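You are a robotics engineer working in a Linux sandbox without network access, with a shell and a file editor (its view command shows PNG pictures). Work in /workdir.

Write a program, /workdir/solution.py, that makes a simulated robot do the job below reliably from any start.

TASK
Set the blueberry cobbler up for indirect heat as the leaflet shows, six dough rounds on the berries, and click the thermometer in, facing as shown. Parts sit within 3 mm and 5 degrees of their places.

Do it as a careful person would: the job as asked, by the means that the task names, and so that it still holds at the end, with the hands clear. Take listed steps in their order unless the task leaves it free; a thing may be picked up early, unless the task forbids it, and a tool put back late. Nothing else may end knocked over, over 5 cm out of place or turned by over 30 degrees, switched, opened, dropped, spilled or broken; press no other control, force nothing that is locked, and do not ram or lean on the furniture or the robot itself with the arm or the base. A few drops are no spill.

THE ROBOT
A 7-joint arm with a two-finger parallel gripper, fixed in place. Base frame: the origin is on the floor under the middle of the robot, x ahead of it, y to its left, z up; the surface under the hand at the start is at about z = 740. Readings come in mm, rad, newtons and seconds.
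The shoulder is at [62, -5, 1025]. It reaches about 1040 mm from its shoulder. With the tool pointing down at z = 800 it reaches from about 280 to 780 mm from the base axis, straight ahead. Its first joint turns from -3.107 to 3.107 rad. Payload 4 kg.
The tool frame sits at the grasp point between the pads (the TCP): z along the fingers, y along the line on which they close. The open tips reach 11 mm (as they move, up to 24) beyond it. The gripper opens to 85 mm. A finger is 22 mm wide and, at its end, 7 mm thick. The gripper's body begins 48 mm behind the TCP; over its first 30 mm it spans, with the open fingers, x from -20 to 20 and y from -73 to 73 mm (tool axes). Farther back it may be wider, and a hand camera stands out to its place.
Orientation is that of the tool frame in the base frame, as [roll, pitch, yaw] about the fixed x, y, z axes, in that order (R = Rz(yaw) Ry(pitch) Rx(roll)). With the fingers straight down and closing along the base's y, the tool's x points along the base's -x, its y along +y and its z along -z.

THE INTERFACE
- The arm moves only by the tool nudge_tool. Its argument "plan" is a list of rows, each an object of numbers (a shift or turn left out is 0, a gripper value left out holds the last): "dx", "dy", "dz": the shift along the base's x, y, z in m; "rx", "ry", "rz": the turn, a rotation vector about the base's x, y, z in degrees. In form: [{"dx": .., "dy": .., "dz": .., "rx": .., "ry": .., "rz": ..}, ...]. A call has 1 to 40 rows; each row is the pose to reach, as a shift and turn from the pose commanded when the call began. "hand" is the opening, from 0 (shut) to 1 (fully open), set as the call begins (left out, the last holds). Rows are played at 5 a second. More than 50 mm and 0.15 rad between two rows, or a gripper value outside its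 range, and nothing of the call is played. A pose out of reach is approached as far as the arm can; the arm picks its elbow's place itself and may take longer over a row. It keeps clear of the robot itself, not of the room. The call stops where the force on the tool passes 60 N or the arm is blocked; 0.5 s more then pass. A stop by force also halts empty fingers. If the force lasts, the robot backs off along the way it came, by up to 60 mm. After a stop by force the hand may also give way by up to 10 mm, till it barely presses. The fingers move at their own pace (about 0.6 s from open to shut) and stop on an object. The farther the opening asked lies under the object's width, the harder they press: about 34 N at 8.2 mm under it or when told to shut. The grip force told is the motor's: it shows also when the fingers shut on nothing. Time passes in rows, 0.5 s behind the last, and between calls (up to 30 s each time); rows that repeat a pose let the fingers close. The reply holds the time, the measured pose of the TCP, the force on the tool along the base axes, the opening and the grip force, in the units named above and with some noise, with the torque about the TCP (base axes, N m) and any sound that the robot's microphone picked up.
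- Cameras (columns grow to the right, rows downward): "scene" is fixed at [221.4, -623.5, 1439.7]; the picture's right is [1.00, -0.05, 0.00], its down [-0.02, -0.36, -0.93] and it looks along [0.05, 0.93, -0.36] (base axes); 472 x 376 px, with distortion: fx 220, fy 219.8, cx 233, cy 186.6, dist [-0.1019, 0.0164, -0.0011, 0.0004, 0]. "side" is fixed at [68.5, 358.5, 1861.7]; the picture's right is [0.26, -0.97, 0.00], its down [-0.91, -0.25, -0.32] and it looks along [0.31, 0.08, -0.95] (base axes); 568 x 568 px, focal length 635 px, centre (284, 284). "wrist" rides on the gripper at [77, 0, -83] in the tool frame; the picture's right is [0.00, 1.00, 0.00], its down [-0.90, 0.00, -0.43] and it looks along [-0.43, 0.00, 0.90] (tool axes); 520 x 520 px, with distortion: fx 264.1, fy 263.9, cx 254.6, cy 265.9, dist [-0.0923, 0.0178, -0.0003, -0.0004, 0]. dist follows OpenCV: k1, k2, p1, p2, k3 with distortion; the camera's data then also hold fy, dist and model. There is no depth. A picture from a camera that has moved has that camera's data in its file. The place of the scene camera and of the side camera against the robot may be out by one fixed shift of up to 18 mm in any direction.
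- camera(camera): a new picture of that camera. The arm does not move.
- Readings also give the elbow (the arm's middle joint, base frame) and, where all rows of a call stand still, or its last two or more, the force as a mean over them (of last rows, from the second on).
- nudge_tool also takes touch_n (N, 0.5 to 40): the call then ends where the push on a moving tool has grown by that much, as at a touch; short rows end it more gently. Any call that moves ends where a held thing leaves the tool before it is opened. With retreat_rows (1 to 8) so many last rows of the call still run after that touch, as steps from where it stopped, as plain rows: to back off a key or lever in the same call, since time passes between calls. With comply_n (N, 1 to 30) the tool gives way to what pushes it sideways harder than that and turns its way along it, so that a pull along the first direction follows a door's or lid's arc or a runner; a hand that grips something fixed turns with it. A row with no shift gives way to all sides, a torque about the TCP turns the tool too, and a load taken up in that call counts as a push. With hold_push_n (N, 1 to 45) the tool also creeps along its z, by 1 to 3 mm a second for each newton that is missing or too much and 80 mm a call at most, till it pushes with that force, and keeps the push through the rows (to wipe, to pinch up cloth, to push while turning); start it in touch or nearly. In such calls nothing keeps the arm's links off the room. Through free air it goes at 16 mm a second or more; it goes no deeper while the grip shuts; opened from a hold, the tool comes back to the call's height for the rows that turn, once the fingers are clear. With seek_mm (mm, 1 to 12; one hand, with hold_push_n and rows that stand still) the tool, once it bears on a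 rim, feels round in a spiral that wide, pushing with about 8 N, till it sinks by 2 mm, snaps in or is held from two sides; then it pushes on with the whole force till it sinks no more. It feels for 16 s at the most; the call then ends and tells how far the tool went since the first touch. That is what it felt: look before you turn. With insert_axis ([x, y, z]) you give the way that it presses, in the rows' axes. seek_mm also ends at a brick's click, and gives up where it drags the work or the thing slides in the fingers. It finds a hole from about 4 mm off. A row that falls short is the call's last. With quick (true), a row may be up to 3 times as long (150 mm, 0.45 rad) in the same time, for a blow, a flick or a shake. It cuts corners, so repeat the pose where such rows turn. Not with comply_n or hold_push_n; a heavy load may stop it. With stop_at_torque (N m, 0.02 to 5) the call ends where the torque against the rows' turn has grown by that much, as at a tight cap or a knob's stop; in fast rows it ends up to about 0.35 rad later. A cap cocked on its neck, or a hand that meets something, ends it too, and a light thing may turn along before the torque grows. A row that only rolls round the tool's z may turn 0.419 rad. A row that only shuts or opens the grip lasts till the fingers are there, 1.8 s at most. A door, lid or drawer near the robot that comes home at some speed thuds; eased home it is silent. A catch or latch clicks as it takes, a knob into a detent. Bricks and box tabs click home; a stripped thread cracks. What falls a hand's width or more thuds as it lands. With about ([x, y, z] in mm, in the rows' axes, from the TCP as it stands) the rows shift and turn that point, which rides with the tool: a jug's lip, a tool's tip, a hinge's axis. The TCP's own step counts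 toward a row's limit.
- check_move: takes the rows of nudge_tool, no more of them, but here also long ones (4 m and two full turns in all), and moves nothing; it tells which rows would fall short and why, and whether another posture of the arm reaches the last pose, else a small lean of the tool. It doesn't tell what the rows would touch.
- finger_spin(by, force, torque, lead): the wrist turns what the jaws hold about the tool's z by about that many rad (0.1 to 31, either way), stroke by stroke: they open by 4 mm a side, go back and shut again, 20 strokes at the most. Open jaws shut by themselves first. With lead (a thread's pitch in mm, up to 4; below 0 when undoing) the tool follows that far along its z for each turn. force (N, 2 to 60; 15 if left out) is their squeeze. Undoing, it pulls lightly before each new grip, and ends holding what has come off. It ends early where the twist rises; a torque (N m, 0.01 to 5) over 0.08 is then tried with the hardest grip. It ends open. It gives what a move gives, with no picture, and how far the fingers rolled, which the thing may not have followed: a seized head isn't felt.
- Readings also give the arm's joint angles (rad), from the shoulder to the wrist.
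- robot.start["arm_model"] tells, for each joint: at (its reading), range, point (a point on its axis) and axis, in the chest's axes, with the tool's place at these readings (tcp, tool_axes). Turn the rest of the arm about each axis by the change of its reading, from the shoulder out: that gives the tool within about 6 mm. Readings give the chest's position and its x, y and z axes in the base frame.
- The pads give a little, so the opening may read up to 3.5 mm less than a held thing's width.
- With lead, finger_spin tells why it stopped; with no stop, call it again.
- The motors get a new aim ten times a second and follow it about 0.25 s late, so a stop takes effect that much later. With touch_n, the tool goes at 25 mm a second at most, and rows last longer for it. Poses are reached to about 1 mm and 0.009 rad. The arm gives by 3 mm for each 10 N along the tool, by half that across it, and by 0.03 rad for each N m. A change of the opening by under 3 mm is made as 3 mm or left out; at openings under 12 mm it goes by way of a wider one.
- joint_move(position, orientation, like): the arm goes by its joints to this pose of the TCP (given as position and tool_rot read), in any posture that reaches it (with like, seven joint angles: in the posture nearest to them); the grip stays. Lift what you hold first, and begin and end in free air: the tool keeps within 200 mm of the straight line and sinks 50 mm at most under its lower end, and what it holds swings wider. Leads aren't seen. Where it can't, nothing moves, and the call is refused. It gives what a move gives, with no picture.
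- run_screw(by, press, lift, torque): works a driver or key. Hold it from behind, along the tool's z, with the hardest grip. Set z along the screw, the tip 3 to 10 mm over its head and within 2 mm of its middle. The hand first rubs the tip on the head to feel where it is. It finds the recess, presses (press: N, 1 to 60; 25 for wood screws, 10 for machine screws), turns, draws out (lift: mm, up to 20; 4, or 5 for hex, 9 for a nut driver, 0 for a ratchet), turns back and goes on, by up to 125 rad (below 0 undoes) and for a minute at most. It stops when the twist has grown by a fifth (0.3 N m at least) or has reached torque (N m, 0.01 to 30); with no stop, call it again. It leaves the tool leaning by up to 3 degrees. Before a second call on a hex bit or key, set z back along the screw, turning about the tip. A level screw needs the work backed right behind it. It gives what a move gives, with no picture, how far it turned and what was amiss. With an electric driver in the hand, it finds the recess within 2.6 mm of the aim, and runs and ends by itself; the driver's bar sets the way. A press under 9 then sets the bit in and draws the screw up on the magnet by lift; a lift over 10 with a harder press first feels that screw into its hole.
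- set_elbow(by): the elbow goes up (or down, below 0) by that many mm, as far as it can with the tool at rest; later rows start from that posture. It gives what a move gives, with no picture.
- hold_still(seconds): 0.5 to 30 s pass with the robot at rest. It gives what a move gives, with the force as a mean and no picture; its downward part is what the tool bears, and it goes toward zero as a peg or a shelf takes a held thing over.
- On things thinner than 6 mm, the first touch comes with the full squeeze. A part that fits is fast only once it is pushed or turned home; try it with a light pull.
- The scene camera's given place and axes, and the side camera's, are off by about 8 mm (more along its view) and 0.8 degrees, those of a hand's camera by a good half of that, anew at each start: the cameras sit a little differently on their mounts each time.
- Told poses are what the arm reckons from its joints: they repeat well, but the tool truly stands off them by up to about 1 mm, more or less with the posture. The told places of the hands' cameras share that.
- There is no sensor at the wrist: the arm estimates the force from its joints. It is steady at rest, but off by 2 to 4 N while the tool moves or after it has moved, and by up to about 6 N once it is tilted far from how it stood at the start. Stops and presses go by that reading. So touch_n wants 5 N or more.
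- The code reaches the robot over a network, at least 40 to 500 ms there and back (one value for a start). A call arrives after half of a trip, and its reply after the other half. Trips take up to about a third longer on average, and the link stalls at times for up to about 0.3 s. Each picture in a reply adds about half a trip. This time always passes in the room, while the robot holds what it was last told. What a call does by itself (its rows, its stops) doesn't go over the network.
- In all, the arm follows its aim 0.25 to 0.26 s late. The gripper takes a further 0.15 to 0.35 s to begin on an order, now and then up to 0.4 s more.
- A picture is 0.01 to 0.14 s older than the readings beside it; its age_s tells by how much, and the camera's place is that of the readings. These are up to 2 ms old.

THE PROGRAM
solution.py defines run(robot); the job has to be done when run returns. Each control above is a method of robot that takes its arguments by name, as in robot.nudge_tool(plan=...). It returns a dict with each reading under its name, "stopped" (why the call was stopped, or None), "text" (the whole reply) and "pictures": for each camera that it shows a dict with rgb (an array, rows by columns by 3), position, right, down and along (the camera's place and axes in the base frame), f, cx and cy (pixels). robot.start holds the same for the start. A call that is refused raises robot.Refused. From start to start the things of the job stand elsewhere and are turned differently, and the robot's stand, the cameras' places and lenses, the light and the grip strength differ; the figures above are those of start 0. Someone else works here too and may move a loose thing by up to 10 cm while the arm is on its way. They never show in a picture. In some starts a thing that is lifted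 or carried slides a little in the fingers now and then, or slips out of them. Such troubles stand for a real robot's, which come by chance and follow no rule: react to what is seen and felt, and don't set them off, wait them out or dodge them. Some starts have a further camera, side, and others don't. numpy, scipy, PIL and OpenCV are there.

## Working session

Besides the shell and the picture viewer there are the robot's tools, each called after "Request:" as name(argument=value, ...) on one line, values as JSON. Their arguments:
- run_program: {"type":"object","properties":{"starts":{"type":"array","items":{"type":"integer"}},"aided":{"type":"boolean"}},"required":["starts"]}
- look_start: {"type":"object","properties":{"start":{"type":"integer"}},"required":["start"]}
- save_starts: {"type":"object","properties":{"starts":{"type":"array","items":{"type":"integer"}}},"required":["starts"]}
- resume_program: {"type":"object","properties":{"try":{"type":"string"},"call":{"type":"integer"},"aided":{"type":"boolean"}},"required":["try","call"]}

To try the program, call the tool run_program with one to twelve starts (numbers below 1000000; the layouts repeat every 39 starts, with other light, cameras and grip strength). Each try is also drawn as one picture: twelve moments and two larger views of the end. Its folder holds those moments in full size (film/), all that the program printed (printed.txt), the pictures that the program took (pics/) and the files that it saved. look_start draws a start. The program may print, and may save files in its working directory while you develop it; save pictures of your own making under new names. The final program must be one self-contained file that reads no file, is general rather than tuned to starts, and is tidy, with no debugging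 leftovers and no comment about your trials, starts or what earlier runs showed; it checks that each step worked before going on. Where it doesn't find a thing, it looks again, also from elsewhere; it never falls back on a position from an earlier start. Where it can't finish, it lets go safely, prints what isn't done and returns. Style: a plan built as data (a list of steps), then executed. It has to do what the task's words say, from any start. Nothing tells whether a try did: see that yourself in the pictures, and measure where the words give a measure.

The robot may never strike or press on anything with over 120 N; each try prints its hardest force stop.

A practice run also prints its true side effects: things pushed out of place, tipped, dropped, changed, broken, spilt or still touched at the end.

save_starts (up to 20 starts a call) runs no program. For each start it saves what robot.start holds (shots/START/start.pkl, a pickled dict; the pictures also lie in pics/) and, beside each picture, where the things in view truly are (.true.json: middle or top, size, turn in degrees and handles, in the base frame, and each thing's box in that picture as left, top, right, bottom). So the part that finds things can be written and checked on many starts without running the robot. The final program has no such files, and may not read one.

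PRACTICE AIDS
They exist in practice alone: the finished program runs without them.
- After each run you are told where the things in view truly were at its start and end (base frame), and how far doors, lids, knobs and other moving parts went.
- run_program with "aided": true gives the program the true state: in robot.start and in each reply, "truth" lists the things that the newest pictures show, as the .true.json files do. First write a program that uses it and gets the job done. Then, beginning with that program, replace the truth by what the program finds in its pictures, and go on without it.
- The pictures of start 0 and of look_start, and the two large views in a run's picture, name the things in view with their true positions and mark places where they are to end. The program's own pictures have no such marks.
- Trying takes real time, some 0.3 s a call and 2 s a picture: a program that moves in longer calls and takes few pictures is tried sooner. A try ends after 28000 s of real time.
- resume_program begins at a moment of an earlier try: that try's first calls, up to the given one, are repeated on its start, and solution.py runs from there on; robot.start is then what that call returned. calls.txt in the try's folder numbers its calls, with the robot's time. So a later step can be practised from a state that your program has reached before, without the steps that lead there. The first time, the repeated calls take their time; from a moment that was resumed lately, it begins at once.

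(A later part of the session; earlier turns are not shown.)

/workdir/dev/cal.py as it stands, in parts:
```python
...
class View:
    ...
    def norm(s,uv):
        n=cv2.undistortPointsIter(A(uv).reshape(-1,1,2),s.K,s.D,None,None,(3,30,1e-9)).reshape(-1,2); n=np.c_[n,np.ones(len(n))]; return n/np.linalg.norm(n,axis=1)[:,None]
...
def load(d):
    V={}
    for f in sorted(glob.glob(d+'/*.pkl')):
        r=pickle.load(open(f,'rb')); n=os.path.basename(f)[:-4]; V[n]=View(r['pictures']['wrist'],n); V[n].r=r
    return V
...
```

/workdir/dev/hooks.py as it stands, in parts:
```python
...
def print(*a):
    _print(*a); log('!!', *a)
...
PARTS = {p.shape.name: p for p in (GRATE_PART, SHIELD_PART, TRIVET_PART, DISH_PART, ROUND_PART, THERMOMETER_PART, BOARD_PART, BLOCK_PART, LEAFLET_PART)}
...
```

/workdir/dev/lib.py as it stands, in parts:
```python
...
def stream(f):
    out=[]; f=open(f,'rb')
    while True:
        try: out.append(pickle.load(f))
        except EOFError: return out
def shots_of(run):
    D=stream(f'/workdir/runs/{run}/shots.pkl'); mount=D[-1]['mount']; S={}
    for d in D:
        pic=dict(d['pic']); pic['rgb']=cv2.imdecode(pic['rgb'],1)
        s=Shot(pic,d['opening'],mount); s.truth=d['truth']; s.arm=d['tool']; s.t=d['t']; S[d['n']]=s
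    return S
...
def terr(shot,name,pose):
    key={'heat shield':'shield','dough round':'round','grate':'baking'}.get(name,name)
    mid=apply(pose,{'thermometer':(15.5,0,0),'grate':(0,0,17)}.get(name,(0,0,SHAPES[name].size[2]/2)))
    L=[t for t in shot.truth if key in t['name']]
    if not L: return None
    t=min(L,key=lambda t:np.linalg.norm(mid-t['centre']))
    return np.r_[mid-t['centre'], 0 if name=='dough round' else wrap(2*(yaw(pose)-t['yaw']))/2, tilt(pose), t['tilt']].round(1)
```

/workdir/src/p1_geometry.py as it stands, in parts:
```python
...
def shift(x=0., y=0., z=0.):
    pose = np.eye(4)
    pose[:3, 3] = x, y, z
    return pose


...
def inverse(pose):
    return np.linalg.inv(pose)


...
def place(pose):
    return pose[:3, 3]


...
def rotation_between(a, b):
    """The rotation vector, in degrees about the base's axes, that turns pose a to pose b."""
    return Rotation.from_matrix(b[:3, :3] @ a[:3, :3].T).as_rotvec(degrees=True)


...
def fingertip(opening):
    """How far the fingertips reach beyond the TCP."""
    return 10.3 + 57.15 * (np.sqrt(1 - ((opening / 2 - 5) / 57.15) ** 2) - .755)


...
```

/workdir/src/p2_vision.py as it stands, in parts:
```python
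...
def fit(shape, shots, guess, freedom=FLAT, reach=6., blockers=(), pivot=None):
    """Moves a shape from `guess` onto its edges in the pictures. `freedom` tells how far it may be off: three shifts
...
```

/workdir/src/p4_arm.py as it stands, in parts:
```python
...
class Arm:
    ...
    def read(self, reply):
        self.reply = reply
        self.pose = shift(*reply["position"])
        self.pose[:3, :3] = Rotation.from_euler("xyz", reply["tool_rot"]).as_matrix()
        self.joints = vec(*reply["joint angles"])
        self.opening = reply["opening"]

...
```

Request:
resume_program(try="022_start35", call=18, aided=true)

```text
start 35: the program ran to its end; ended at 647 s after 397 calls; force stops 0; side effects: none; picture: runs/026_start35/film.png
truly, at the start (base frame, mm): iron baking grate middle [494.0, 422.0, 757.0], turned 84.0 degrees; heat shield middle [493.0, 724.0, 750.0], turned 4.0 degrees; wire trivet middle [525.0, 131.0, 755.0], turned -96.0 degrees; blueberry dish middle [317.0, 27.0, 766.0], turned 101.0 degrees; dough round middle [317.0, 345.0, 758.0], turned -25.0 degrees; dough round middle [325.0, 837.0, 750.0], turned -174.0 degrees; dough round middle [242.0, 364.0, 758.0], turned -113.0 degrees; dough round middle [289.0, 591.0, 750.0], turned -51.0 degrees; dough round middle [330.0, 413.0, 758.0], turned 5.0 degrees; dough round middle [274.0, 239.0, 750.0], turned -137.0 degrees; grate thermometer middle [238.0, 422.0, 756.0], turned 36.0 degrees; floured board middle [293.0, 411.0, 744.0], turned -87.0 degrees; wooden block middle [275.0, 685.0, 751.0], turned -90.0 degrees
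truly, at the end (base frame, mm): iron baking grate middle [494.0, 422.0, 757.0], turned 84.0 degrees; heat shield middle [493.0, 724.0, 750.0], turned 4.0 degrees; wire trivet middle [525.0, 131.0, 755.0], turned -96.0 degrees; blueberry dish middle [317.0, 27.0, 766.0], turned 101.0 degrees; dough round middle [317.0, 345.0, 758.0], turned -26.0 degrees; dough round middle [325.0, 839.0, 750.0], turned -175.0 degrees; dough round middle [241.0, 360.0, 758.0], turned -116.0 degrees; dough round middle [289.0, 592.0, 750.0], turned -56.0 degrees; dough round middle [329.0, 413.0, 758.0], turned 4.0 degrees; dough round middle [272.0, 238.0, 750.0], turned -131.0 degrees; grate thermometer middle [237.0, 422.0, 755.0], turned 37.0 degrees; floured board middle [293.0, 412.0, 744.0], turned -87.0 degrees; gas valve middle [345.0, -150.0, 764.0], turned -90.0 degrees; gas valve middle [415.0, -150.0, 764.0], turned -73.0 degrees; gas valve middle [485.0, -150.0, 764.0], turned -56.0 degrees
```

```bash
cd /workdir && grep  "EXP\|grip " runs/026_start35/log.txt
```

```text
  grip dough round lean 35 (0.35 0.14)
EXP 0 [324.7 837.1 739.5] 41.50 41.7/1.2(1.4)>41.7/1.4>41.7/2.0 42.0/0.9(1.5)>42.0/0.7>42.0/1.1 42.9/2.6!(2.0)>42.0/0.4>42.0/1.2 43.2/0.1!(2.1)>43.2/0.1>43.2/0.0 42.3/0.3(1.5)>42.3/0.8>42.3/0.3 41.7/0.4(1.4)>41.7/0.3>41.7/0.4 41.7/0.5(1.4)>41.7/0.4>41.7/0.7 42.0/0.9(1.4)>42.0/0.7>42.0/0.6 42.0/0.5(1.4)>42.0/0.4>42.0/0.4 42.0/1.0(1.2)>42.0/0.9>42.0/0.4 42.3/0.7(1.5)>42.3/0.1>42.3/0.5 41.7/0.4(1.4)>41.7/0.6>41.7/0.9 41.7/0.4(1.4)>41.7/0.9>41.7/0.5 42.0/0.6(1.2)>42.0/0.3>42.0/1.3
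EXP support 3 0.71
  grip dough round lean 0 (0.00 0.04)
EXP 1 [288.5 591.5 739.5] 34 36.3/6.9(1.4)>36.3/7.2>36.3/7.0 36.0/7.1(1.4)>36.0/6.9>36.0/7.1 36.0/7.5(1.5)>36.0/7.2>36.0/7.2 36.0/7.1(1.4)>36.0/6.7>36.0/7.4 36.3/5.7(1.6)>36.3/6.2>36.3/6.0 36.3/6.2(1.4)>36.3/5.5>36.3/5.9 36.0/6.5(1.4)>36.0/6.6>36.0/7.2 36.0/6.6(1.4)>35.7/6.8>36.0/7.1 36.3/5.6(1.5)>36.3/5.8>36.3/6.0 36.0/6.1(1.4)>36.0/6.1>36.0/6.1 36.0/6.5(1.4)>36.0/6.9>36.0/6.6 36.3/5.3(1.4)>36.3/5.7>36.3/5.1 36.0/6.1(1.6)>36.0/5.7>36.0/6.1 36.0/6.1(1.5)>36.0/6.4>36.0/6.6
EXP support 6 0.72
  grip dough round lean 0 (0.00 0.05)
EXP 2 [329.9 413.4 747.5] 41.50 42.0/0.7(1.4)>42.0/0.9>42.0/0.0 42.9/0.1(1.9)>42.9/0.1!>42.0/1.5 39.9/1.5(1.7)>39.9/1.7>39.9/1.5 40.5/1.6(1.4)>40.5/1.0>40.5/1.7 41.7/0.8(1.4)>41.7/1.7>41.7/1.2 42.0/1.0(1.4)>42.0/1.2>42.0/1.2 42.0/2.6!(1.7)>41.7/1.0>41.7/1.2 42.0/1.1(1.4)>42.0/1.1>42.0/1.1 39.9/1.7(1.7)>39.9/1.5>39.9/1.7 42.3/1.0(1.4)>42.3/0.9>42.3/0.7 41.7/1.4(1.6)>41.7/1.3>41.7/0.7 42.0/1.1(1.4)>42.0/0.8>42.0/1.2 41.7/0.3!(2.2)>41.7/0.8>41.7/1.4 42.0/0.2(1.5)>42.0/1.1>42.0/0.4
EXP support 9 0.83
  grip dough round lean 0 (0.00 0.09)
EXP 3 [242.4 364.2 747.5] 34 36.0/6.8(1.4)>36.0/6.7>36.0/6.8 36.0/6.9(1.4)>36.0/6.4>36.0/7.0 36.3/6.3(1.4)>36.3/5.1>36.3/5.6 36.0/6.3(1.7)>36.0/5.9>36.0/6.1 36.0/6.6(1.4)>36.0/6.6>36.0/7.1 36.3/6.1(1.6)>36.3/5.4>36.3/6.1 36.0/6.2(1.4)>36.0/6.3>36.0/6.0 36.0/6.3(1.6)>36.0/6.9>36.0/6.8 36.3/5.4(1.4)>36.3/5.8>36.3/6.0 36.0/6.3(1.6)>36.0/5.9>36.3/6.7 36.0/6.4(1.6)>36.0/6.7>36.0/7.0 36.3/5.5(1.4)>34.5/0.0!>34.8/3.3 33.9/1.0(1.5)>33.6/0.0!>34.5/2.0 33.9/0.3(1.6)>33.9/0.1>35.7/4.1
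EXP support 12 0.76
  grip dough round lean 0 (0.00 0.07)
EXP 4 [317.5 345.7 747.5] 41.50 41.7/0.6(1.5)>41.7/1.2>41.7/0.9 41.7/0.9(1.4)>41.7/0.2>42.0/1.2 42.0/0.9(1.4)>42.0/0.9>42.0/1.2 40.5/1.6(1.6)>40.5/1.7>40.5/1.7 41.7/1.0(1.5)>41.7/1.4>41.7/1.4 42.0/0.9(1.5)>42.0/1.1>41.7/1.0 42.0/0.7(1.4)>42.0/0.9>42.3/1.0 39.9/2.4(1.4)>39.9/1.1>40.5/1.8 41.7/1.0(1.4)>41.7/1.1>41.7/1.1 42.0/1.4(1.5)>42.0/1.7>42.0/0.9 42.3/0.1!(1.9)>41.7/0.1>42.0/1.2 39.9/1.8(1.6)>39.9/1.1>39.9/1.3 39.9/2.0(1.4)>39.9/2.2>39.9/1.5 39.9/1.9(1.6)>39.9/1.2>39.9/1.1
EXP support 15 0.85
  grip dough round lean 12 (0.12 0.09)
EXP 5 [274.1 239.4 739.5] 34 36.3/7.4(1.4)>36.3/6.8>36.3/6.9 36.3/6.9(1.5)>36.3/6.5>36.3/7.2 36.0/7.4(1.6)>36.0/7.4>36.3/7.4 36.0/6.9(1.4)>36.0/7.0>36.3/8.0 36.3/5.7(1.5)>36.3/5.6>36.9/5.9 36.0/5.9(1.7)>36.0/6.1>36.3/6.6 36.0/6.0(1.6)>36.0/5.6>36.0/6.8 36.0/6.6(1.4)>36.0/6.1>36.0/7.0 36.3/5.1(1.4)>36.3/6.2>36.3/6.0 36.0/6.0(1.4)>36.0/6.7>36.3/6.8 36.0/6.4(1.5)>36.0/6.7>36.0/5.6 35.7/7.1(1.6)>35.7/6.1>36.0/6.4 36.3/6.0(1.6)>36.3/5.3>36.3/6.1 36.0/6.2(1.4)>36.0/6.2>36.0/5.9
EXP support 18 0.79
```

```bash
cd /workdir && cat dev/ed.py dev/t24.py; cat src/p1_geometry.py | sed -n 1,161p
```

```text
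def sub(p, old, new, end=None):
    s=open(p).read()
    if end is not None:
        i=s.index(old); j=s.index(end,i) if end else len(s); s=s[:i]+new+s[j:]
    else:
        assert old in s, old; s=s.replace(old,new)
    open(p,'w').write(s)
P1,P2,PC,P3,P4,P5,P6,P7,P8=sorted(__import__('glob').glob('/workdir/src/p*.py'))
HK='/workdir/dev/hooks.py'
import pickle,glob,sys
src=''.join(open(f).read() for f in sorted(glob.glob('/workdir/src/p*.py')))+open('/workdir/dev/hooks.py').read()
exec(src)
def log(*a): _print(*[fmt(x) for x in a])
def job_of(run,aim):
    f=open(f'/workdir/runs/{run}/states.pkl','rb')
    while True:
        s=pickle.load(f)
        if aim in s['aim']: break
    global RESUME; RESUME=pickle.dumps(s)
    class R: start=pickle.load(open('/workdir/shots/0/start.pkl','rb'))
    j=Job(R); dev_start(j,PLAN); return j
if __name__=='__main__':
    j=job_of('020_start35','thermometer'); th,=j.all_of(THERMOMETER_PART); S=j.solids(th)
    for g in STANDING_GRIPS:
        for a in range(0,360,15):
            tool=j.in_socket(a)@g.tool; gaps=clearances(apply(tool,hand_points(g.leave)),S,25.)
            _print(a,round(ease(tool),2),round(ease(backed(tool,60)),2),joints_for(tool).round(1),gaps.min().round(1),gaps.argmin(),len(S))
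        break
"""Sets the blueberry cobbler up for indirect heat, as the leaflet shows.

Lengths are in mm and angles in degrees (joint angles in rad). A pose is a 4 x 4 matrix in the base frame.
"""
from collections import namedtuple
from contextlib import suppress
from functools import lru_cache
from itertools import product
from operator import itemgetter

import cv2
import numpy as np
from scipy import fft
from scipy.optimize import least_squares
from scipy.spatial.transform import Rotation


# ---------------------------------------------------------------------------------------------------- geometry

def vec(*values):
    return np.array(values, float)


UP = vec(0, 0, 1)


def unit(v):
    return v / (np.linalg.norm(v, axis=-1, keepdims=True) + 1e-12)


def wrap(angle):
    return (angle + 180) % 360 - 180


def both_ways(angle):
    """The short and the long way round to turn by an angle."""
    return wrap(angle), wrap(angle) - 360 * np.sign(wrap(angle))


def heading(v):
    return np.degrees(np.arctan2(v[1], v[0]))


def shift(x=0., y=0., z=0.):
    pose = np.eye(4)
    pose[:3, 3] = x, y, z
    return pose


def turn(axis, angle):
    """A turn about "x", "y", "z" or a vector."""
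    axis = np.eye(3)["xyz".index(axis)] if isinstance(axis, str) else unit(axis)
    pose = np.eye(4)
    pose[:3, :3] = cv2.Rodrigues(axis * np.radians(angle))[0]
    return pose


def twist(step):
    """The pose made of a shift (three values) and a rotation vector in degrees (three more)."""
    pose = shift(*step[:3])
    pose[:3, :3] = cv2.Rodrigues(np.radians(step[3:]))[0]
    return pose


def about(point, pose):
    """The motion `pose`, carried out about `point`."""
    return shift(*point) @ pose @ shift(*-point)


def inverse(pose):
    return np.linalg.inv(pose)


def apply(pose, points):
    return np.asarray(points, float) @ pose[:3, :3].T + pose[:3, 3]


def place(pose):
    return pose[:3, 3]


def yaw(pose):
    return heading(pose[:3, 0])


def tilt(pose):
    return np.degrees(np.arccos(np.clip(pose[2, 2], -1, 1)))


def level(pose):
    return shift(*place(pose)) @ turn("z", yaw(pose))


def rotation_between(a, b):
    """The rotation vector, in degrees about the base's axes, that turns pose a to pose b."""
    return Rotation.from_matrix(b[:3, :3] @ a[:3, :3].T).as_rotvec(degrees=True)


def gap(a, b):
    """Distance and angle between two poses."""
    return np.linalg.norm(place(a) - place(b)), np.linalg.norm(rotation_between(a, b))


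def blend(a, b, share):
    pose = twist(np.r_[0, 0, 0, rotation_between(a, b) * share]) @ a
    pose[:3, 3] = place(a) + (place(b) - place(a)) * share
    return pose


# ---------------------------------------------------------------------------------------------------- the robot

SHOULDER = vec(60, 0, 1024.8)
UPPER_ARM, FOREARM, WRIST_TO_TCP = 420.8, 314.3, 309.5
FULL_OPENING = 85.
CAMERA_TILT = 25.5
CAMERA = shift(77, 0, -83) @ turn("y", -CAMERA_TILT) @ turn("z", 90)


def bearing(point):
    return heading(point - SHOULDER)


def joints_for(tool):
    """The joint angles for a tool pose, with the elbow straight up."""
    w = place(tool) - WRIST_TO_TCP * tool[:3, 2] - SHOULDER
    q1 = np.arctan2(w[1], w[0])
    q4 = np.arccos(np.clip((w @ w - UPPER_ARM ** 2 - FOREARM ** 2) / (2 * UPPER_ARM * FOREARM), -1, 1))
    q2 = np.arctan2(np.hypot(w[0], w[1]), w[2]) - np.arctan2(FOREARM * np.sin(q4), UPPER_ARM + FOREARM * np.cos(q4))
    m = (turn("z", np.degrees(q1)) @ turn("y", np.degrees(q2 + q4))).T @ tool @ turn("z", 180)
    return vec(q1, q2, 0, q4, -np.arctan2(m[1, 2], m[0, 2]), np.arccos(np.clip(m[2, 2], -1, 1)),
               -np.arctan2(m[2, 1], -m[2, 0]))


def tool_at(joints):
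    q = np.degrees(joints)
    return (shift(*SHOULDER) @ turn("z", q[0]) @ turn("y", q[1]) @ shift(z=UPPER_ARM) @ turn("z", -q[2])
            @ turn("y", q[3]) @ shift(z=FOREARM) @ turn("z", -q[4]) @ turn("y", q[5]) @ turn("z", 180 - q[6])
            @ shift(z=WRIST_TO_TCP))


def ease(tool):
    """How far, in rad, the arm stays from the ends of its comfortable range at this pose. Below 0: out of reach."""
    q = joints_for(tool)
    return min(q[3] - .4, 2.45 - q[3], 2.0 - abs(q[4]), q[5] - .2, 1.98 - q[5], 2.8 - abs(q[6]))


def hand(towards, lean=0.):
    """The tool pointing down with its camera on the side `towards`, the fingers leaning that way by `lean`."""
    return turn("z", towards) @ turn("y", -lean) @ turn("x", 180)


def fingertip(opening):
    """How far the fingertips reach beyond the TCP."""
    return 10.3 + 57.15 * (np.sqrt(1 - ((opening / 2 - 5) / 57.15) ** 2) - .755)


def finger_sections(opening):
    """Cross-sections of a finger and its linkage: z, half the width in x, inner y and outer y."""
    y, z = opening / 2, fingertip(opening)
    return np.array([(z, 11, y, y + 7), (z - 3.6, 11, y, y + 7), (z - 10, 11, y, y + 13.5), (z - 32, 11, y, y + 14),
                     (z - 38, 14, y, y + 17), (z - 56, 14, y - 4, y + 31), (-62, 20, 0, y / 2 + 52), (-78, 20, 0, 45)])
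```

```bash
cd /workdir && cat > dev/t28.py <<'E'
exec(open('/workdir/dev/t24.py').read().split("if __name__")[0])
exec('def '+open('/workdir/dev/lib.py').read().split('\ndef ',7)[7])
import multiprocessing as mp
def work(run):
    S=shots_of(run); out=[]
    for h in stream(f'/workdir/runs/{run}/holds.pkl'):
        if h['kind']!='hold': continue
        shot=S[h['n']]; part=PARTS[h['name']]; small=h['name']=='thermometer'
        shape,guesses,freedom,notice=part.slipping
        taken=inverse(shot.arm)@h['expected']
        pinch=taken if small else shift(z=fingertip(shot.opening)-8)
        pivot,rest=shot.arm@pinch,inverse(pinch)@taken; fits=[]
        for guess in [np.eye(4),*guesses]:
            seen=fit(shape,[shot],pivot@guess@rest,freedom,5. if small else 8.,pivot=pivot)
            slip=inverse(pivot)@seen.pose@inverse(rest)
            fits.append((seen.support,np.r_[place(slip),rotation_between(np.eye(4),slip)],terr(shot,h['name'],seen.pose)))
        out.append((run,h['n'],h['name'],shot.opening,terr(shot,h['name'],h['expected']),fits))
    return out
runs=[r.split('/')[-1] for r in sorted(glob.glob('/workdir/runs/02[02]_*'))]
with mp.Pool(2) as p: R=sum(p.map(work,runs),[])
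pickle.dump(R,open('/workdir/dev/holdfits.pkl','wb'))
E
time python3 dev/t28.py; cat > dev/t29.py <<'E'
import pickle,numpy as np,sys
np.set_printoptions(precision=1,suppress=True,linewidth=200)
N=np.inf
for run,n,name,op,e0,fits in pickle.load(open('/workdir/dev/holdfits.pkl','rb')):
    if sys.argv[1] not in name: continue
    notice=np.array([2.7,N,2.7,N,3.5,2.5]) if name=='thermometer' else np.array([2.7,N,2.7,N,3,N])
    un=[f for f in fits if not (abs(f[1])>notice).any()]; mv=[f for f in fits if (abs(f[1])>notice).any()]
    key=lambda f:f[0]-.002*abs(f[1]).sum()
    u=max(un,key=key) if un else None; m=max(mv,key=key) if mv else None
    if u and (not m or key(u)>key(m)) and len(sys.argv)<3: continue
    print(run[2:].replace('start',''),n,op,'nom',e0 if e0 is None else e0[[0,1,2,3,5]],'| U',*(('%.2f'%u[0],u[1],np.linalg.norm(u[2][:3]).round(1) if u[2] is not None else '') if u else ()),'| M',*(('%.2f'%m[0],m[1],np.linalg.norm(m[2][:3]).round(1) if m[2] is not None else '') if m else ()))
E
for k in shield trivet dish; do echo $k; python3 dev/t29.py $k; done
```

```text
shield
0_1 19 3.2 nom [ 0.4 -1.2  1.3 -0.2  1. ] | U 0.91 [ 1.6 -0.1  2.1  1.1  0.8  0.2] 2.2 | M 0.93 [ 4.8 -0.2 -0.1  0.8 -1.8  0.2] 4.1
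0_3 19 3.2 nom [0.5 0.5 3.5 0.  2. ] | U 0.89 [-0.7  0.1  0.  -2.4  2.6 -0.2] 0.4 | M 0.91 [ 0.2  0.4  5.8 -2.4  1.  -0.3] 5.8
2_2 13 3.2 nom [ 0.1 -0.2  1.7  0.3  2. ] | U 0.92 [ 0.7  0.3  0.  -2.2 -1.   0. ] 1.9 | M 0.94 [ 6.   0.4  0.6 -2.2 -5.1  0. ] 6.2
2_3 20 3.2 nom [-0.5  1.3  3.   0.2  1. ] | U 0.66 [ 0.   0.3  0.  -2.  -1.5 -0. ] 1.0 | M 0.91 [ 5.3  0.3  0.4 -2.3 -3.2 -0.1] 5.6
2_3 24 2.9 nom [-2.1  0.4  2.1  0.2  1. ] | U 0.89 [-1.2 -0.3  0.9  0.7 -0.6 -0. ] 3.4 | M 0.93 [-0.4  0.1  0.9 -4.4 -3.  -0. ] 7.6
2_34 12 3.1 nom [-1.1  0.3  1.8  0.1  1. ] | U 0.78 [-0.6  0.3 -0.7 -0.9  0.2 -0. ] 1.6 | M 0.80 [ 0.1  0.5  5.9 -0.9 -0.  -0. ] 5.0
2_36 12 3.1 nom [-1.4  0.3  1.2 -0.6  1. ] | U 0.94 [ 0.8  0.3  0.2  1.  -0.1  0.4] 0.6 | M 0.97 [ 5.7  0.4  0.6  0.8 -2.7  0.3] 4.2
2_36 13 3.1 nom [-2.   0.5  1.2  0.   2. ] | U 0.96 [ 0.8  0.2  0.2  1.7 -0.2  0.3] 1.4 | M 0.98 [ 5.5  0.2  0.5  1.5 -2.6  0.2] 3.7
trivet
0_20 17 48.1 nom [-0.7 -0.   0.7  0.7  0. ] | U 0.83 [-0.2  0.2  1.5  0.3  0.4  0.3] 0.9 | M 0.84 [3.7 0.2 2.3 0.3 0.4 0.2] 3.6
0_20 18 48.1 nom [-0.8  0.5  0.7  0.   0. ] | U 0.73 [-0.3  0.7  0.2 -0.2  0.2  0.2] 1.1 | M 0.79 [ 3.7  0.8  1.  -0.2  0.2  0.2] 3.2
0_20 27 48.1 nom [-0.4  0.7  2.1 -0.1  0. ] | U 0.85 [-0.1  0.8  0.7  0.4 -0.1  0.2] 1.5 | M 0.91 [-4.1  0.9  0.7  0.4 -0.2  0.1] 4.7
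0_20 28 48.1 nom [-0.   0.6  1.5 -0.1  0. ] | U 0.84 [-0.3  0.6  0.5  0.4 -0.   0.2] 1.0 | M 0.86 [ 6.1  0.7  0.6  0.4 -0.1  0.1] 6.2
0_20 37 48.1 nom [-0.3  0.9  1.5 -0.5  0. ] | U 0.87 [-0.2  1.   0.4  0.3  0.2 -0.1] 1.2 | M 0.90 [ 4.1  1.   0.4  0.3  0.2 -0.2] 4.0
0_20 52 48.1 nom [-0.7  0.2  1.9 -0.   0. ] | U 0.90 [-0.2  0.4  0.5  0.4  0.1  0.1] 1.6 | M 0.92 [-4.2  0.5  0.5  0.4  0.  -0.2] 5.1
0_20 57 48.1 nom [-0.6 -0.6  0.3  0.7  6. ] | U 0.70 [-0.7  0.9  0.7  4.7  0.3 -0.2] 1.3 | M 0.71 [-3.8 -0.5  1.1  0.3  0.  -0.1] 4.5
0_20 78 48.1 nom [-0.4  0.5  0.7 -0.5  1. ] | U 0.74 [-0.2  0.8  1.   0.7  0.8 -0. ] 0.5 | M 0.82 [ 6.4 -0.5  0.9  0.1  0.7 -0.6] 6.2
0_20 82 48.1 nom [-1.1 -0.   0.7 -0.6  6. ] | U 0.71 [-1.1  0.9  0.4  5.  -0.  -0.1] 2.4 | M 0.71 [ 0.2  0.7  2.9  1.7 -0.2  0.1] 2.7
0_20 88 48.1 nom [-1.3  0.3  0.2 -0.3  1. ] | U 0.74 [-0.5  0.3 -0.2  1.3 -0.3  0.1] 2.0 | M 0.78 [-3.4 -0.6  0.9  0.4 -0.2 -0.2] 4.9
0_20 98 48.1 nom [-1.3  0.   0.5 -0.2  1. ] | U 0.70 [-0.9  0.6 -0.2  0.8  1.9 -0.2] 2.0 | M 0.80 [ 6.2 -0.5  1.   0.3  0.2 -0.3] 5.0
0_20 102 48.1 nom [10.1 -1.  -1.4 -0.   6. ] | U 0.65 [ 1.7  0.5 -0.9  1.3  0.2  0.1] 12.0 | M 0.71 [-6.8 -0.6  0.4  0.4 -0.6 -0.1] 3.4
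0_20 103 48.1 nom [ 9.7 -0.5  0.2 -0.2  1. ] | U 0.73 [ 1.   0.6 -0.8  1.5  0.1 -0. ] 10.8 | M 0.77 [-6.5 -0.5  0.6  0.5 -0.7 -0.1] 3.1
0_20 112 48.1 nom [18.8 -0.1  2.   0.2  2. ] | U 0.64 [-0.1 -0.2  0.9 -0.5  0.3 -0. ] 18.8 | M 0.73 [-0.2  1.  -3.1 12.  -1.7  0.3] 19.1
0_20 118 48.1 nom [21.9  0.2  1.8 -0.2  1. ] | U 0.61 [-0.2  0.6  2.5  6.2  0.5 -0.1] 21.8 | M 0.62 [ 5.9 -0.1  2.  -0.1  0.8 -0.3] 27.9
0_20 127 48.1 nom [29.  -0.5  2.2 -0.1  2. ] | U 0.65 [-0.3  0.1  2.1  0.1  0.4  0.2] 28.8 | M 0.69 [ 4.2  0.3  1.6  0.4  0.9 -0. ] 33.4
0_20 132 48.1 nom [24.7 -1.2  2.5  0.3  2. ] | U 0.58 [ 1.8 -0.2  1.7 -0.4  2.  -0.5] 27.1 | M 0.64 [ 5.4 -0.1  2.  -0.2 -0.  -0.3] 30.2
0_3 24 48.1 nom [-0.8  1.   1.8 -0.3  0. ] | U 0.82 [-0.   0.8  0.2  0.1 -0.8  0.3] 2.2 | M 0.85 [ 4.3  0.7  0.4  0.1 -0.7 -0. ] 3.3
0_3 55 48.1 nom [-0.4  0.2  0.7 -0.6  1. ] | U 0.76 [-0.6  0.4  0.9  0.4 -0.2 -0.3] 1.1 | M 0.77 [ 6.9  0.1  1.   0.3 -0.3  0.1] 6.7
0_3 65 48.1 nom [-0.5  1.6  1.9  0.5  0. ] | U 0.77 [-0.1  0.1  0.8 -0.6  0.1 -0.4] 2.2 | M 0.81 [ 4.9  0.1  0.8 -0.7 -0.2 -0.1] 3.5
0_3 70 48.1 nom [-0.3  0.5  0.8  0.2  2. ] | U 0.79 [-0.8  0.6  0.   0.8 -0.8 -0.2] 1.8 | M 0.81 [-3.9  0.3  1.   0.  -0.2  0.1] 4.6
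0_35 20 48.0 nom [-0.7  0.4  0.1 -0.   0. ] | U 0.76 [-0.3 -0.5 -0.1 -0.1 -0.5 -0.4] 1.4 | M 0.85 [ 4.3 -0.9 -0.  -0.5 -0.6 -0. ] 3.6
0_35 43 48.0 nom [-0.4 -0.1  0.2 -0.1  0. ] | U 0.78 [-0.2 -0.3  1.5  0.5 -0.7 -0.1] 1.5 | M 0.83 [ 4.6 -0.4  1.5  0.4 -0.4  0.3] 4.4
0_35 49 48.0 nom [-0.2 -0.2  1.5  0.4  0. ] | U 0.77 [-0.9  0.5  1.1  0.2  0.5  0.1] 1.2 | M 0.82 [4.2 0.4 1.2 0.  0.4 0.2] 4.2
0_35 58 48.0 nom [ 0.3 -0.2  1.4 -0.3  0. ] | U 0.76 [-0.8  0.1  1.9 -0.3 -0.2 -0.5] 0.8 | M 0.77 [-0.8  0.4  3.1  0.5  0.5 -0.4] 1.7
0_35 63 48.0 nom [ 0.1 -0.2  0.6  0.1  0. ] | U 0.75 [-0.7 -0.4  1.7  0.2 -0.2 -0.6] 1.4 | M 0.81 [ 4.3 -0.6  1.6  0.   0.  -0.2] 4.5
0_35 64 48.0 nom [ 0.5 -0.4  0.7  0.   1. ] | U 0.80 [-1.2 -0.5  1.2  0.  -0.1 -0.6] 0.8 | M 0.82 [-4.2 -0.6  1.3 -0.  -0.1 -0.4] 3.8
0_35 68 48.0 nom [ 0.1 -0.4  0.8  0.1  0. ] | U 0.73 [-1.  -0.5  1.6  0.1 -0.3 -0.2] 1.2 | M 0.77 [-4.3 -0.6  1.6  0.1 -0.2  0.1] 4.2
0_35 69 48.0 nom [-0.   0.2  0.2 -0.2  1. ] | U 0.78 [-1.4  0.6  2.   4.  -0.   0.3] 2.4 | M 0.81 [-4.2  0.4  0.4  1.2  0.3  0.2] 4.1
0_35 74 48.0 nom [ 0.3 -0.1  0.2 -0.7  1. ] | U 0.74 [-1.2  0.4 -0.1  1.4  1.6 -0.3] 0.5 | M 0.76 [-4.   0.3  0.3  1.3  0.5 -0.3] 3.6
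2_2 17 48.0 nom [-0.2  0.7  0.1  0.4  0. ] | U 0.74 [-0.5  0.4  1.2  0.6  1.  -0.2] 1.4 | M 0.78 [ 4.  -0.   0.8 -0.1  0.3  0. ] 4.0
2_20 17 48.1 nom [-1.8  0.4  0.9  0.7  0. ] | U 0.81 [0.1 0.3 1.8 0.4 0.4 0.4] 1.5 | M 0.84 [ 4.  -0.3  1.7 -0.4  0.3  0.3] 2.7
2_20 18 48.1 nom [-1.6  0.6  0.5  0.8  1. ] | U 0.75 [ 0.8  0.7  0.1 -0.4  0.9  0.7] 0.8 | M 0.79 [ 4.4 -0.6  1.2 -0.8  0.3  0.2] 3.2
2_3 29 48.1 nom [-1.5  1.4  0.8 -0.4  0. ] | U 0.79 [ 0.5  0.6  0.4 -0.2 -0.2  0.2] 1.7 | M 0.83 [ 4.8  0.5  0.6 -0.2 -0.3 -0.1] 2.8
2_34 17 47.9 nom [-0.3 -0.7  0.6 -0.   0. ] | U 0.76 [-0.3  0.2  1.   0.7 -0.3  0.1] 0.6 | M 0.77 [-5.1  0.3  0.9  0.7 -0.  -0.1] 4.4
2_34 18 47.9 nom [1.4 0.1 0.1 0.1 0. ] | U 0.68 [ 0.5  0.7 -0.4 -0.  -0.  -0.4] 1.9 | M 0.74 [ 6.6  0.7 -0.4  0.   0.1 -0. ] 8.0
2_35 22 48.0 nom [ 0.3  0.7 -0.7  0.1  0. ] | U 0.74 [-0.3  0.2  1.4  0.4  0.3  0. ] 2.2 | M 0.85 [4.2 0.4 1.4 0.5 0.1 0.3] 4.9
dish
2_2 22 5.6 nom [-1.  -0.4  3.4  0.4  4. ] | U 0.66 [ 0.7 -0.2  1.1  3.6 -0.  -0.2] 1.9 | M 0.68 [ 1.7 -0.2  5.1  2.1 -0.3 -0. ] 4.6
2_34 23 5.1 nom [1.2 0.4 2.2 0.  2. ] | U 0.68 [ 0.9 -0.6  1.2  2.  -0.3 -0.1] 1.7 | M 0.70 [ 1.1 -0.4  7.   0.  -0.3 -0.1] 5.7
2_35 37 4.5 nom [-0.4  0.9 -2.5 -0.2  3. ] | U 0.68 [ 0.2 -0.4  0.2 -1.8  1.1 -0.3] 2.2 | M 0.71 [ 0.6 -0.3  5.6 -3.8  1.  -0.2] 4.9
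2_36 28 5.6 nom [-0.  -1.   2.2 -0.   3. ] | U 0.59 [ 1.7 -0.4  0.3  3.2 -0.5  0.1] 2.0 | M 0.69 [ 1.7 -0.4  6.5  1.  -0.3  0.1] 5.9
2_36 33 5.9 nom [-0.9 -1.6  6.1 -0.   3. ] | U 0.68 [ 0.8 -0.7  0.9  6.  -0.1 -0.1] 1.5 | M 0.69 [ 1.1 -0.6  2.9  5.3 -0.1 -0.1] 2.7
real	1m11.830s
user	2m11.456s
sys	0m2.056s
```

```bash
cd /workdir && python3 dev/t29.py thermo | grep "^2_"; echo; python3 dev/t29.py dish all | grep "^2_" | cut -d'|' -f1,2 | head -24
```

```text
2_2 60 46.0 nom [ -0.4   0.1  -0.1 -89.8  91. ] | U 0.93 [ 0.1  0.4 -0.1 -0.1 -2.5  0.1] 0.5 | M 1.00 [ 0.5  0.3  0.7 -0.  -9.6 -0.1] 3.2
2_2 61 46.0 nom [ -0.6  -0.3  -1.1 -89.4 103. ] | U 0.77 [ 0.   0.6  0.6 -0.1 -1.   1.2] 0.4 | M 0.95 [ 0.5  0.6  1.3  0.  -9.3  1.4] 2.8
2_3 15 45.5 nom [  2.    1.4   3.1 -86.6 125. ] | U 0.82 [ 0.8 -0.1 -0.3  0.1  2.7  2.3] 3.0 | M 0.88 [ 1.3 -0.1  0.1  0.7  4.  19.9] 4.8
2_3 16 45.5 nom [ 0.1 -1.1  4.  84.3 95. ] | U 0.63 [ 0.1 -0.3  0.3  0.1  2.1  0.6] 3.9 | M 0.97 [ 0.4 -0.4  0.2  1.   4.2 18.4] 4.7
2_3 100 46.1 nom [ -0.6   0.9   1.6 -52.1   1. ] | U 0.83 [ 0.8 -0.1 -1.2  0.  -0.5 -0.1] 1.4 | M 0.88 [-0.4 -0.1  4.2  0.1  1.9 -0. ] 4.7
2_34 66 45.9 nom [ 0.8 -0.1  0.5 89.7 91. ] | U 0.80 [-0.2 -0.1 -0.3  0.  -1.2 -0.4] 0.7 | M 1.00 [ -0.3  -0.1   0.9   0.   -0.1 -14. ] 3.4
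2_36 81 45.1 nom [-0.2  2.7  4.5 81.5 85. ] | U 0.43 [ 0.2 -0.3 -0.3  0.1  0.9  1. ] 4.7 | M 0.65 [-0.  -0.4 -0.7  0.2  2.9  7.5] 3.6

2_2 22 5.6 nom [-1.  -0.4  3.4  0.4  4. ] | U 0.66 [ 0.7 -0.2  1.1  3.6 -0.  -0.2] 1.9 
2_2 23 6.4 nom [ 2.5 -0.1  7.7  0.2  5. ] | U 0.62 [-0.1 -0.4  1.3  7.3  0.4 -0.5] 1.6 
2_20 22 3.6 nom [ 1.3  0.3 -4.4  0.1  6. ] | U 0.76 [ 0.4 -0.2  0.7 -5.1  0.6 -0.2] 0.7 
2_20 23 3.6 nom [-2.3  0.5 -4.9 -0.1  1. ] | U 0.80 [ 0.4 -0.7  0.9 -5.3  0.2 -0.1] 1.7 
2_3 34 3.5 nom [-1.7 -1.  -4.8  0.1  5. ] | U 0.73 [-0.6 -0.5 -0.5 -4.4  0.4 -0.1] 1.6 
2_3 35 4.3 nom [1.1 1.1 2.4 0.1 4. ] | U 0.73 [-0.7 -0.6  0.1  0.5  0.1 -0.2] 2.5 
2_3 39 3.5 nom [-1.3  2.  -5.1 -0.2  6. ] | U 0.71 [ 0.6 -0.8  1.  -5.7  0.6 -0.6] 1.1 
2_3 40 3.5 nom [-1.4  2.1 -4.9 -0.4  1. ] | U 0.72 [ 1.  -0.8  0.  -5.6  0.2 -0.3] 1.2 
2_3 44 4.1 nom [-0.9  1.3 -3.6 -0.3  4. ] | U 0.69 [ 0.3 -0.7  0.9 -4.2  0.4 -0.5] 0.7 
2_3 45 3.5 nom [-0.6  1.7 -4.5 -0.3  2. ] | U 0.71 [ 0.  -0.8 -0.2 -4.9  0.3 -0.5] 1.3 
2_34 22 4.8 nom [ 0.4 -0.7  0.4 -0.1  0. ] | U 0.69 [ 0.4 -0.2  0.9  0.2 -0.1 -0.4] 1.7 
2_34 23 5.1 nom [1.2 0.4 2.2 0.  2. ] | U 0.68 [ 0.9 -0.6  1.2  2.  -0.3 -0.1] 1.7 
2_34 27 5.1 nom [0.5 0.  1.6 0.1 1. ] | U 0.64 [ 0.8 -0.4  0.9  1.2  0.  -0.2] 1.2 
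2_34 28 5.4 nom [0.9 0.4 3.6 0.1 2. ] | U 0.69 [ 0.6 -0.4  0.6  2.8 -0.  -0.1] 1.2 
2_35 27 3.6 nom [ 1.   0.3 -6.5 -0.3  6. ] | U 0.69 [ 0.6 -0.4 -0.1 -5.2  0.6 -0.4] 1.6 
2_35 28 4.8 nom [ 0.  -0.3  7.1 -0.2  7. ] | U 0.75 [ 0.9 -0.7  1.8  4.2  0.6 -0.5] 2.5 
2_35 32 3.9 nom [-0.6  0.9 -3.6 -0.   3. ] | U 0.63 [-0.2 -0.6  0.7 -3.2  0.5 -0.5] 1.7 
2_35 33 3.6 nom [-1.7  1.2 -6.4 -0.4  3. ] | U 0.84 [ 0.3 -0.8  0.6 -5.8  0.3 -0.4] 2.3 
2_35 37 4.5 nom [-0.4  0.9 -2.5 -0.2  3. ] | U 0.68 [ 0.2 -0.4  0.2 -1.8  1.1 -0.3] 2.2 
2_35 38 3.9 nom [-1.1  0.4 -5.7 -0.2  5. ] | U 0.79 [-0.5 -0.8  0.6 -5.   1.5 -0.5] 1.6 
2_35 42 3.9 nom [-1.3  1.1 -5.5 -0.2  5. ] | U 0.79 [-0.4 -0.7  0.9 -5.1  0.8 -0.7] 1.9 
2_35 43 3.6 nom [-1.9  0.6 -6.2 -0.4  1. ] | U 0.83 [-0.4 -0.5  0.2 -5.5  0.8 -0.5] 1.4 
2_35 47 3.6 nom [-1.2 -0.3 -6.4 -0.3  5. ] | U 0.82 [ 1.1 -0.9  0.8 -5.7  0.7 -0.5] 2.1 
2_35 51 4.5 nom [ 0.3  0.5 -2.3  0.   2. ] | U 0.75 [ 1.1 -0.8  0.3 -1.5  0.1 -0.2] 2.3 
```

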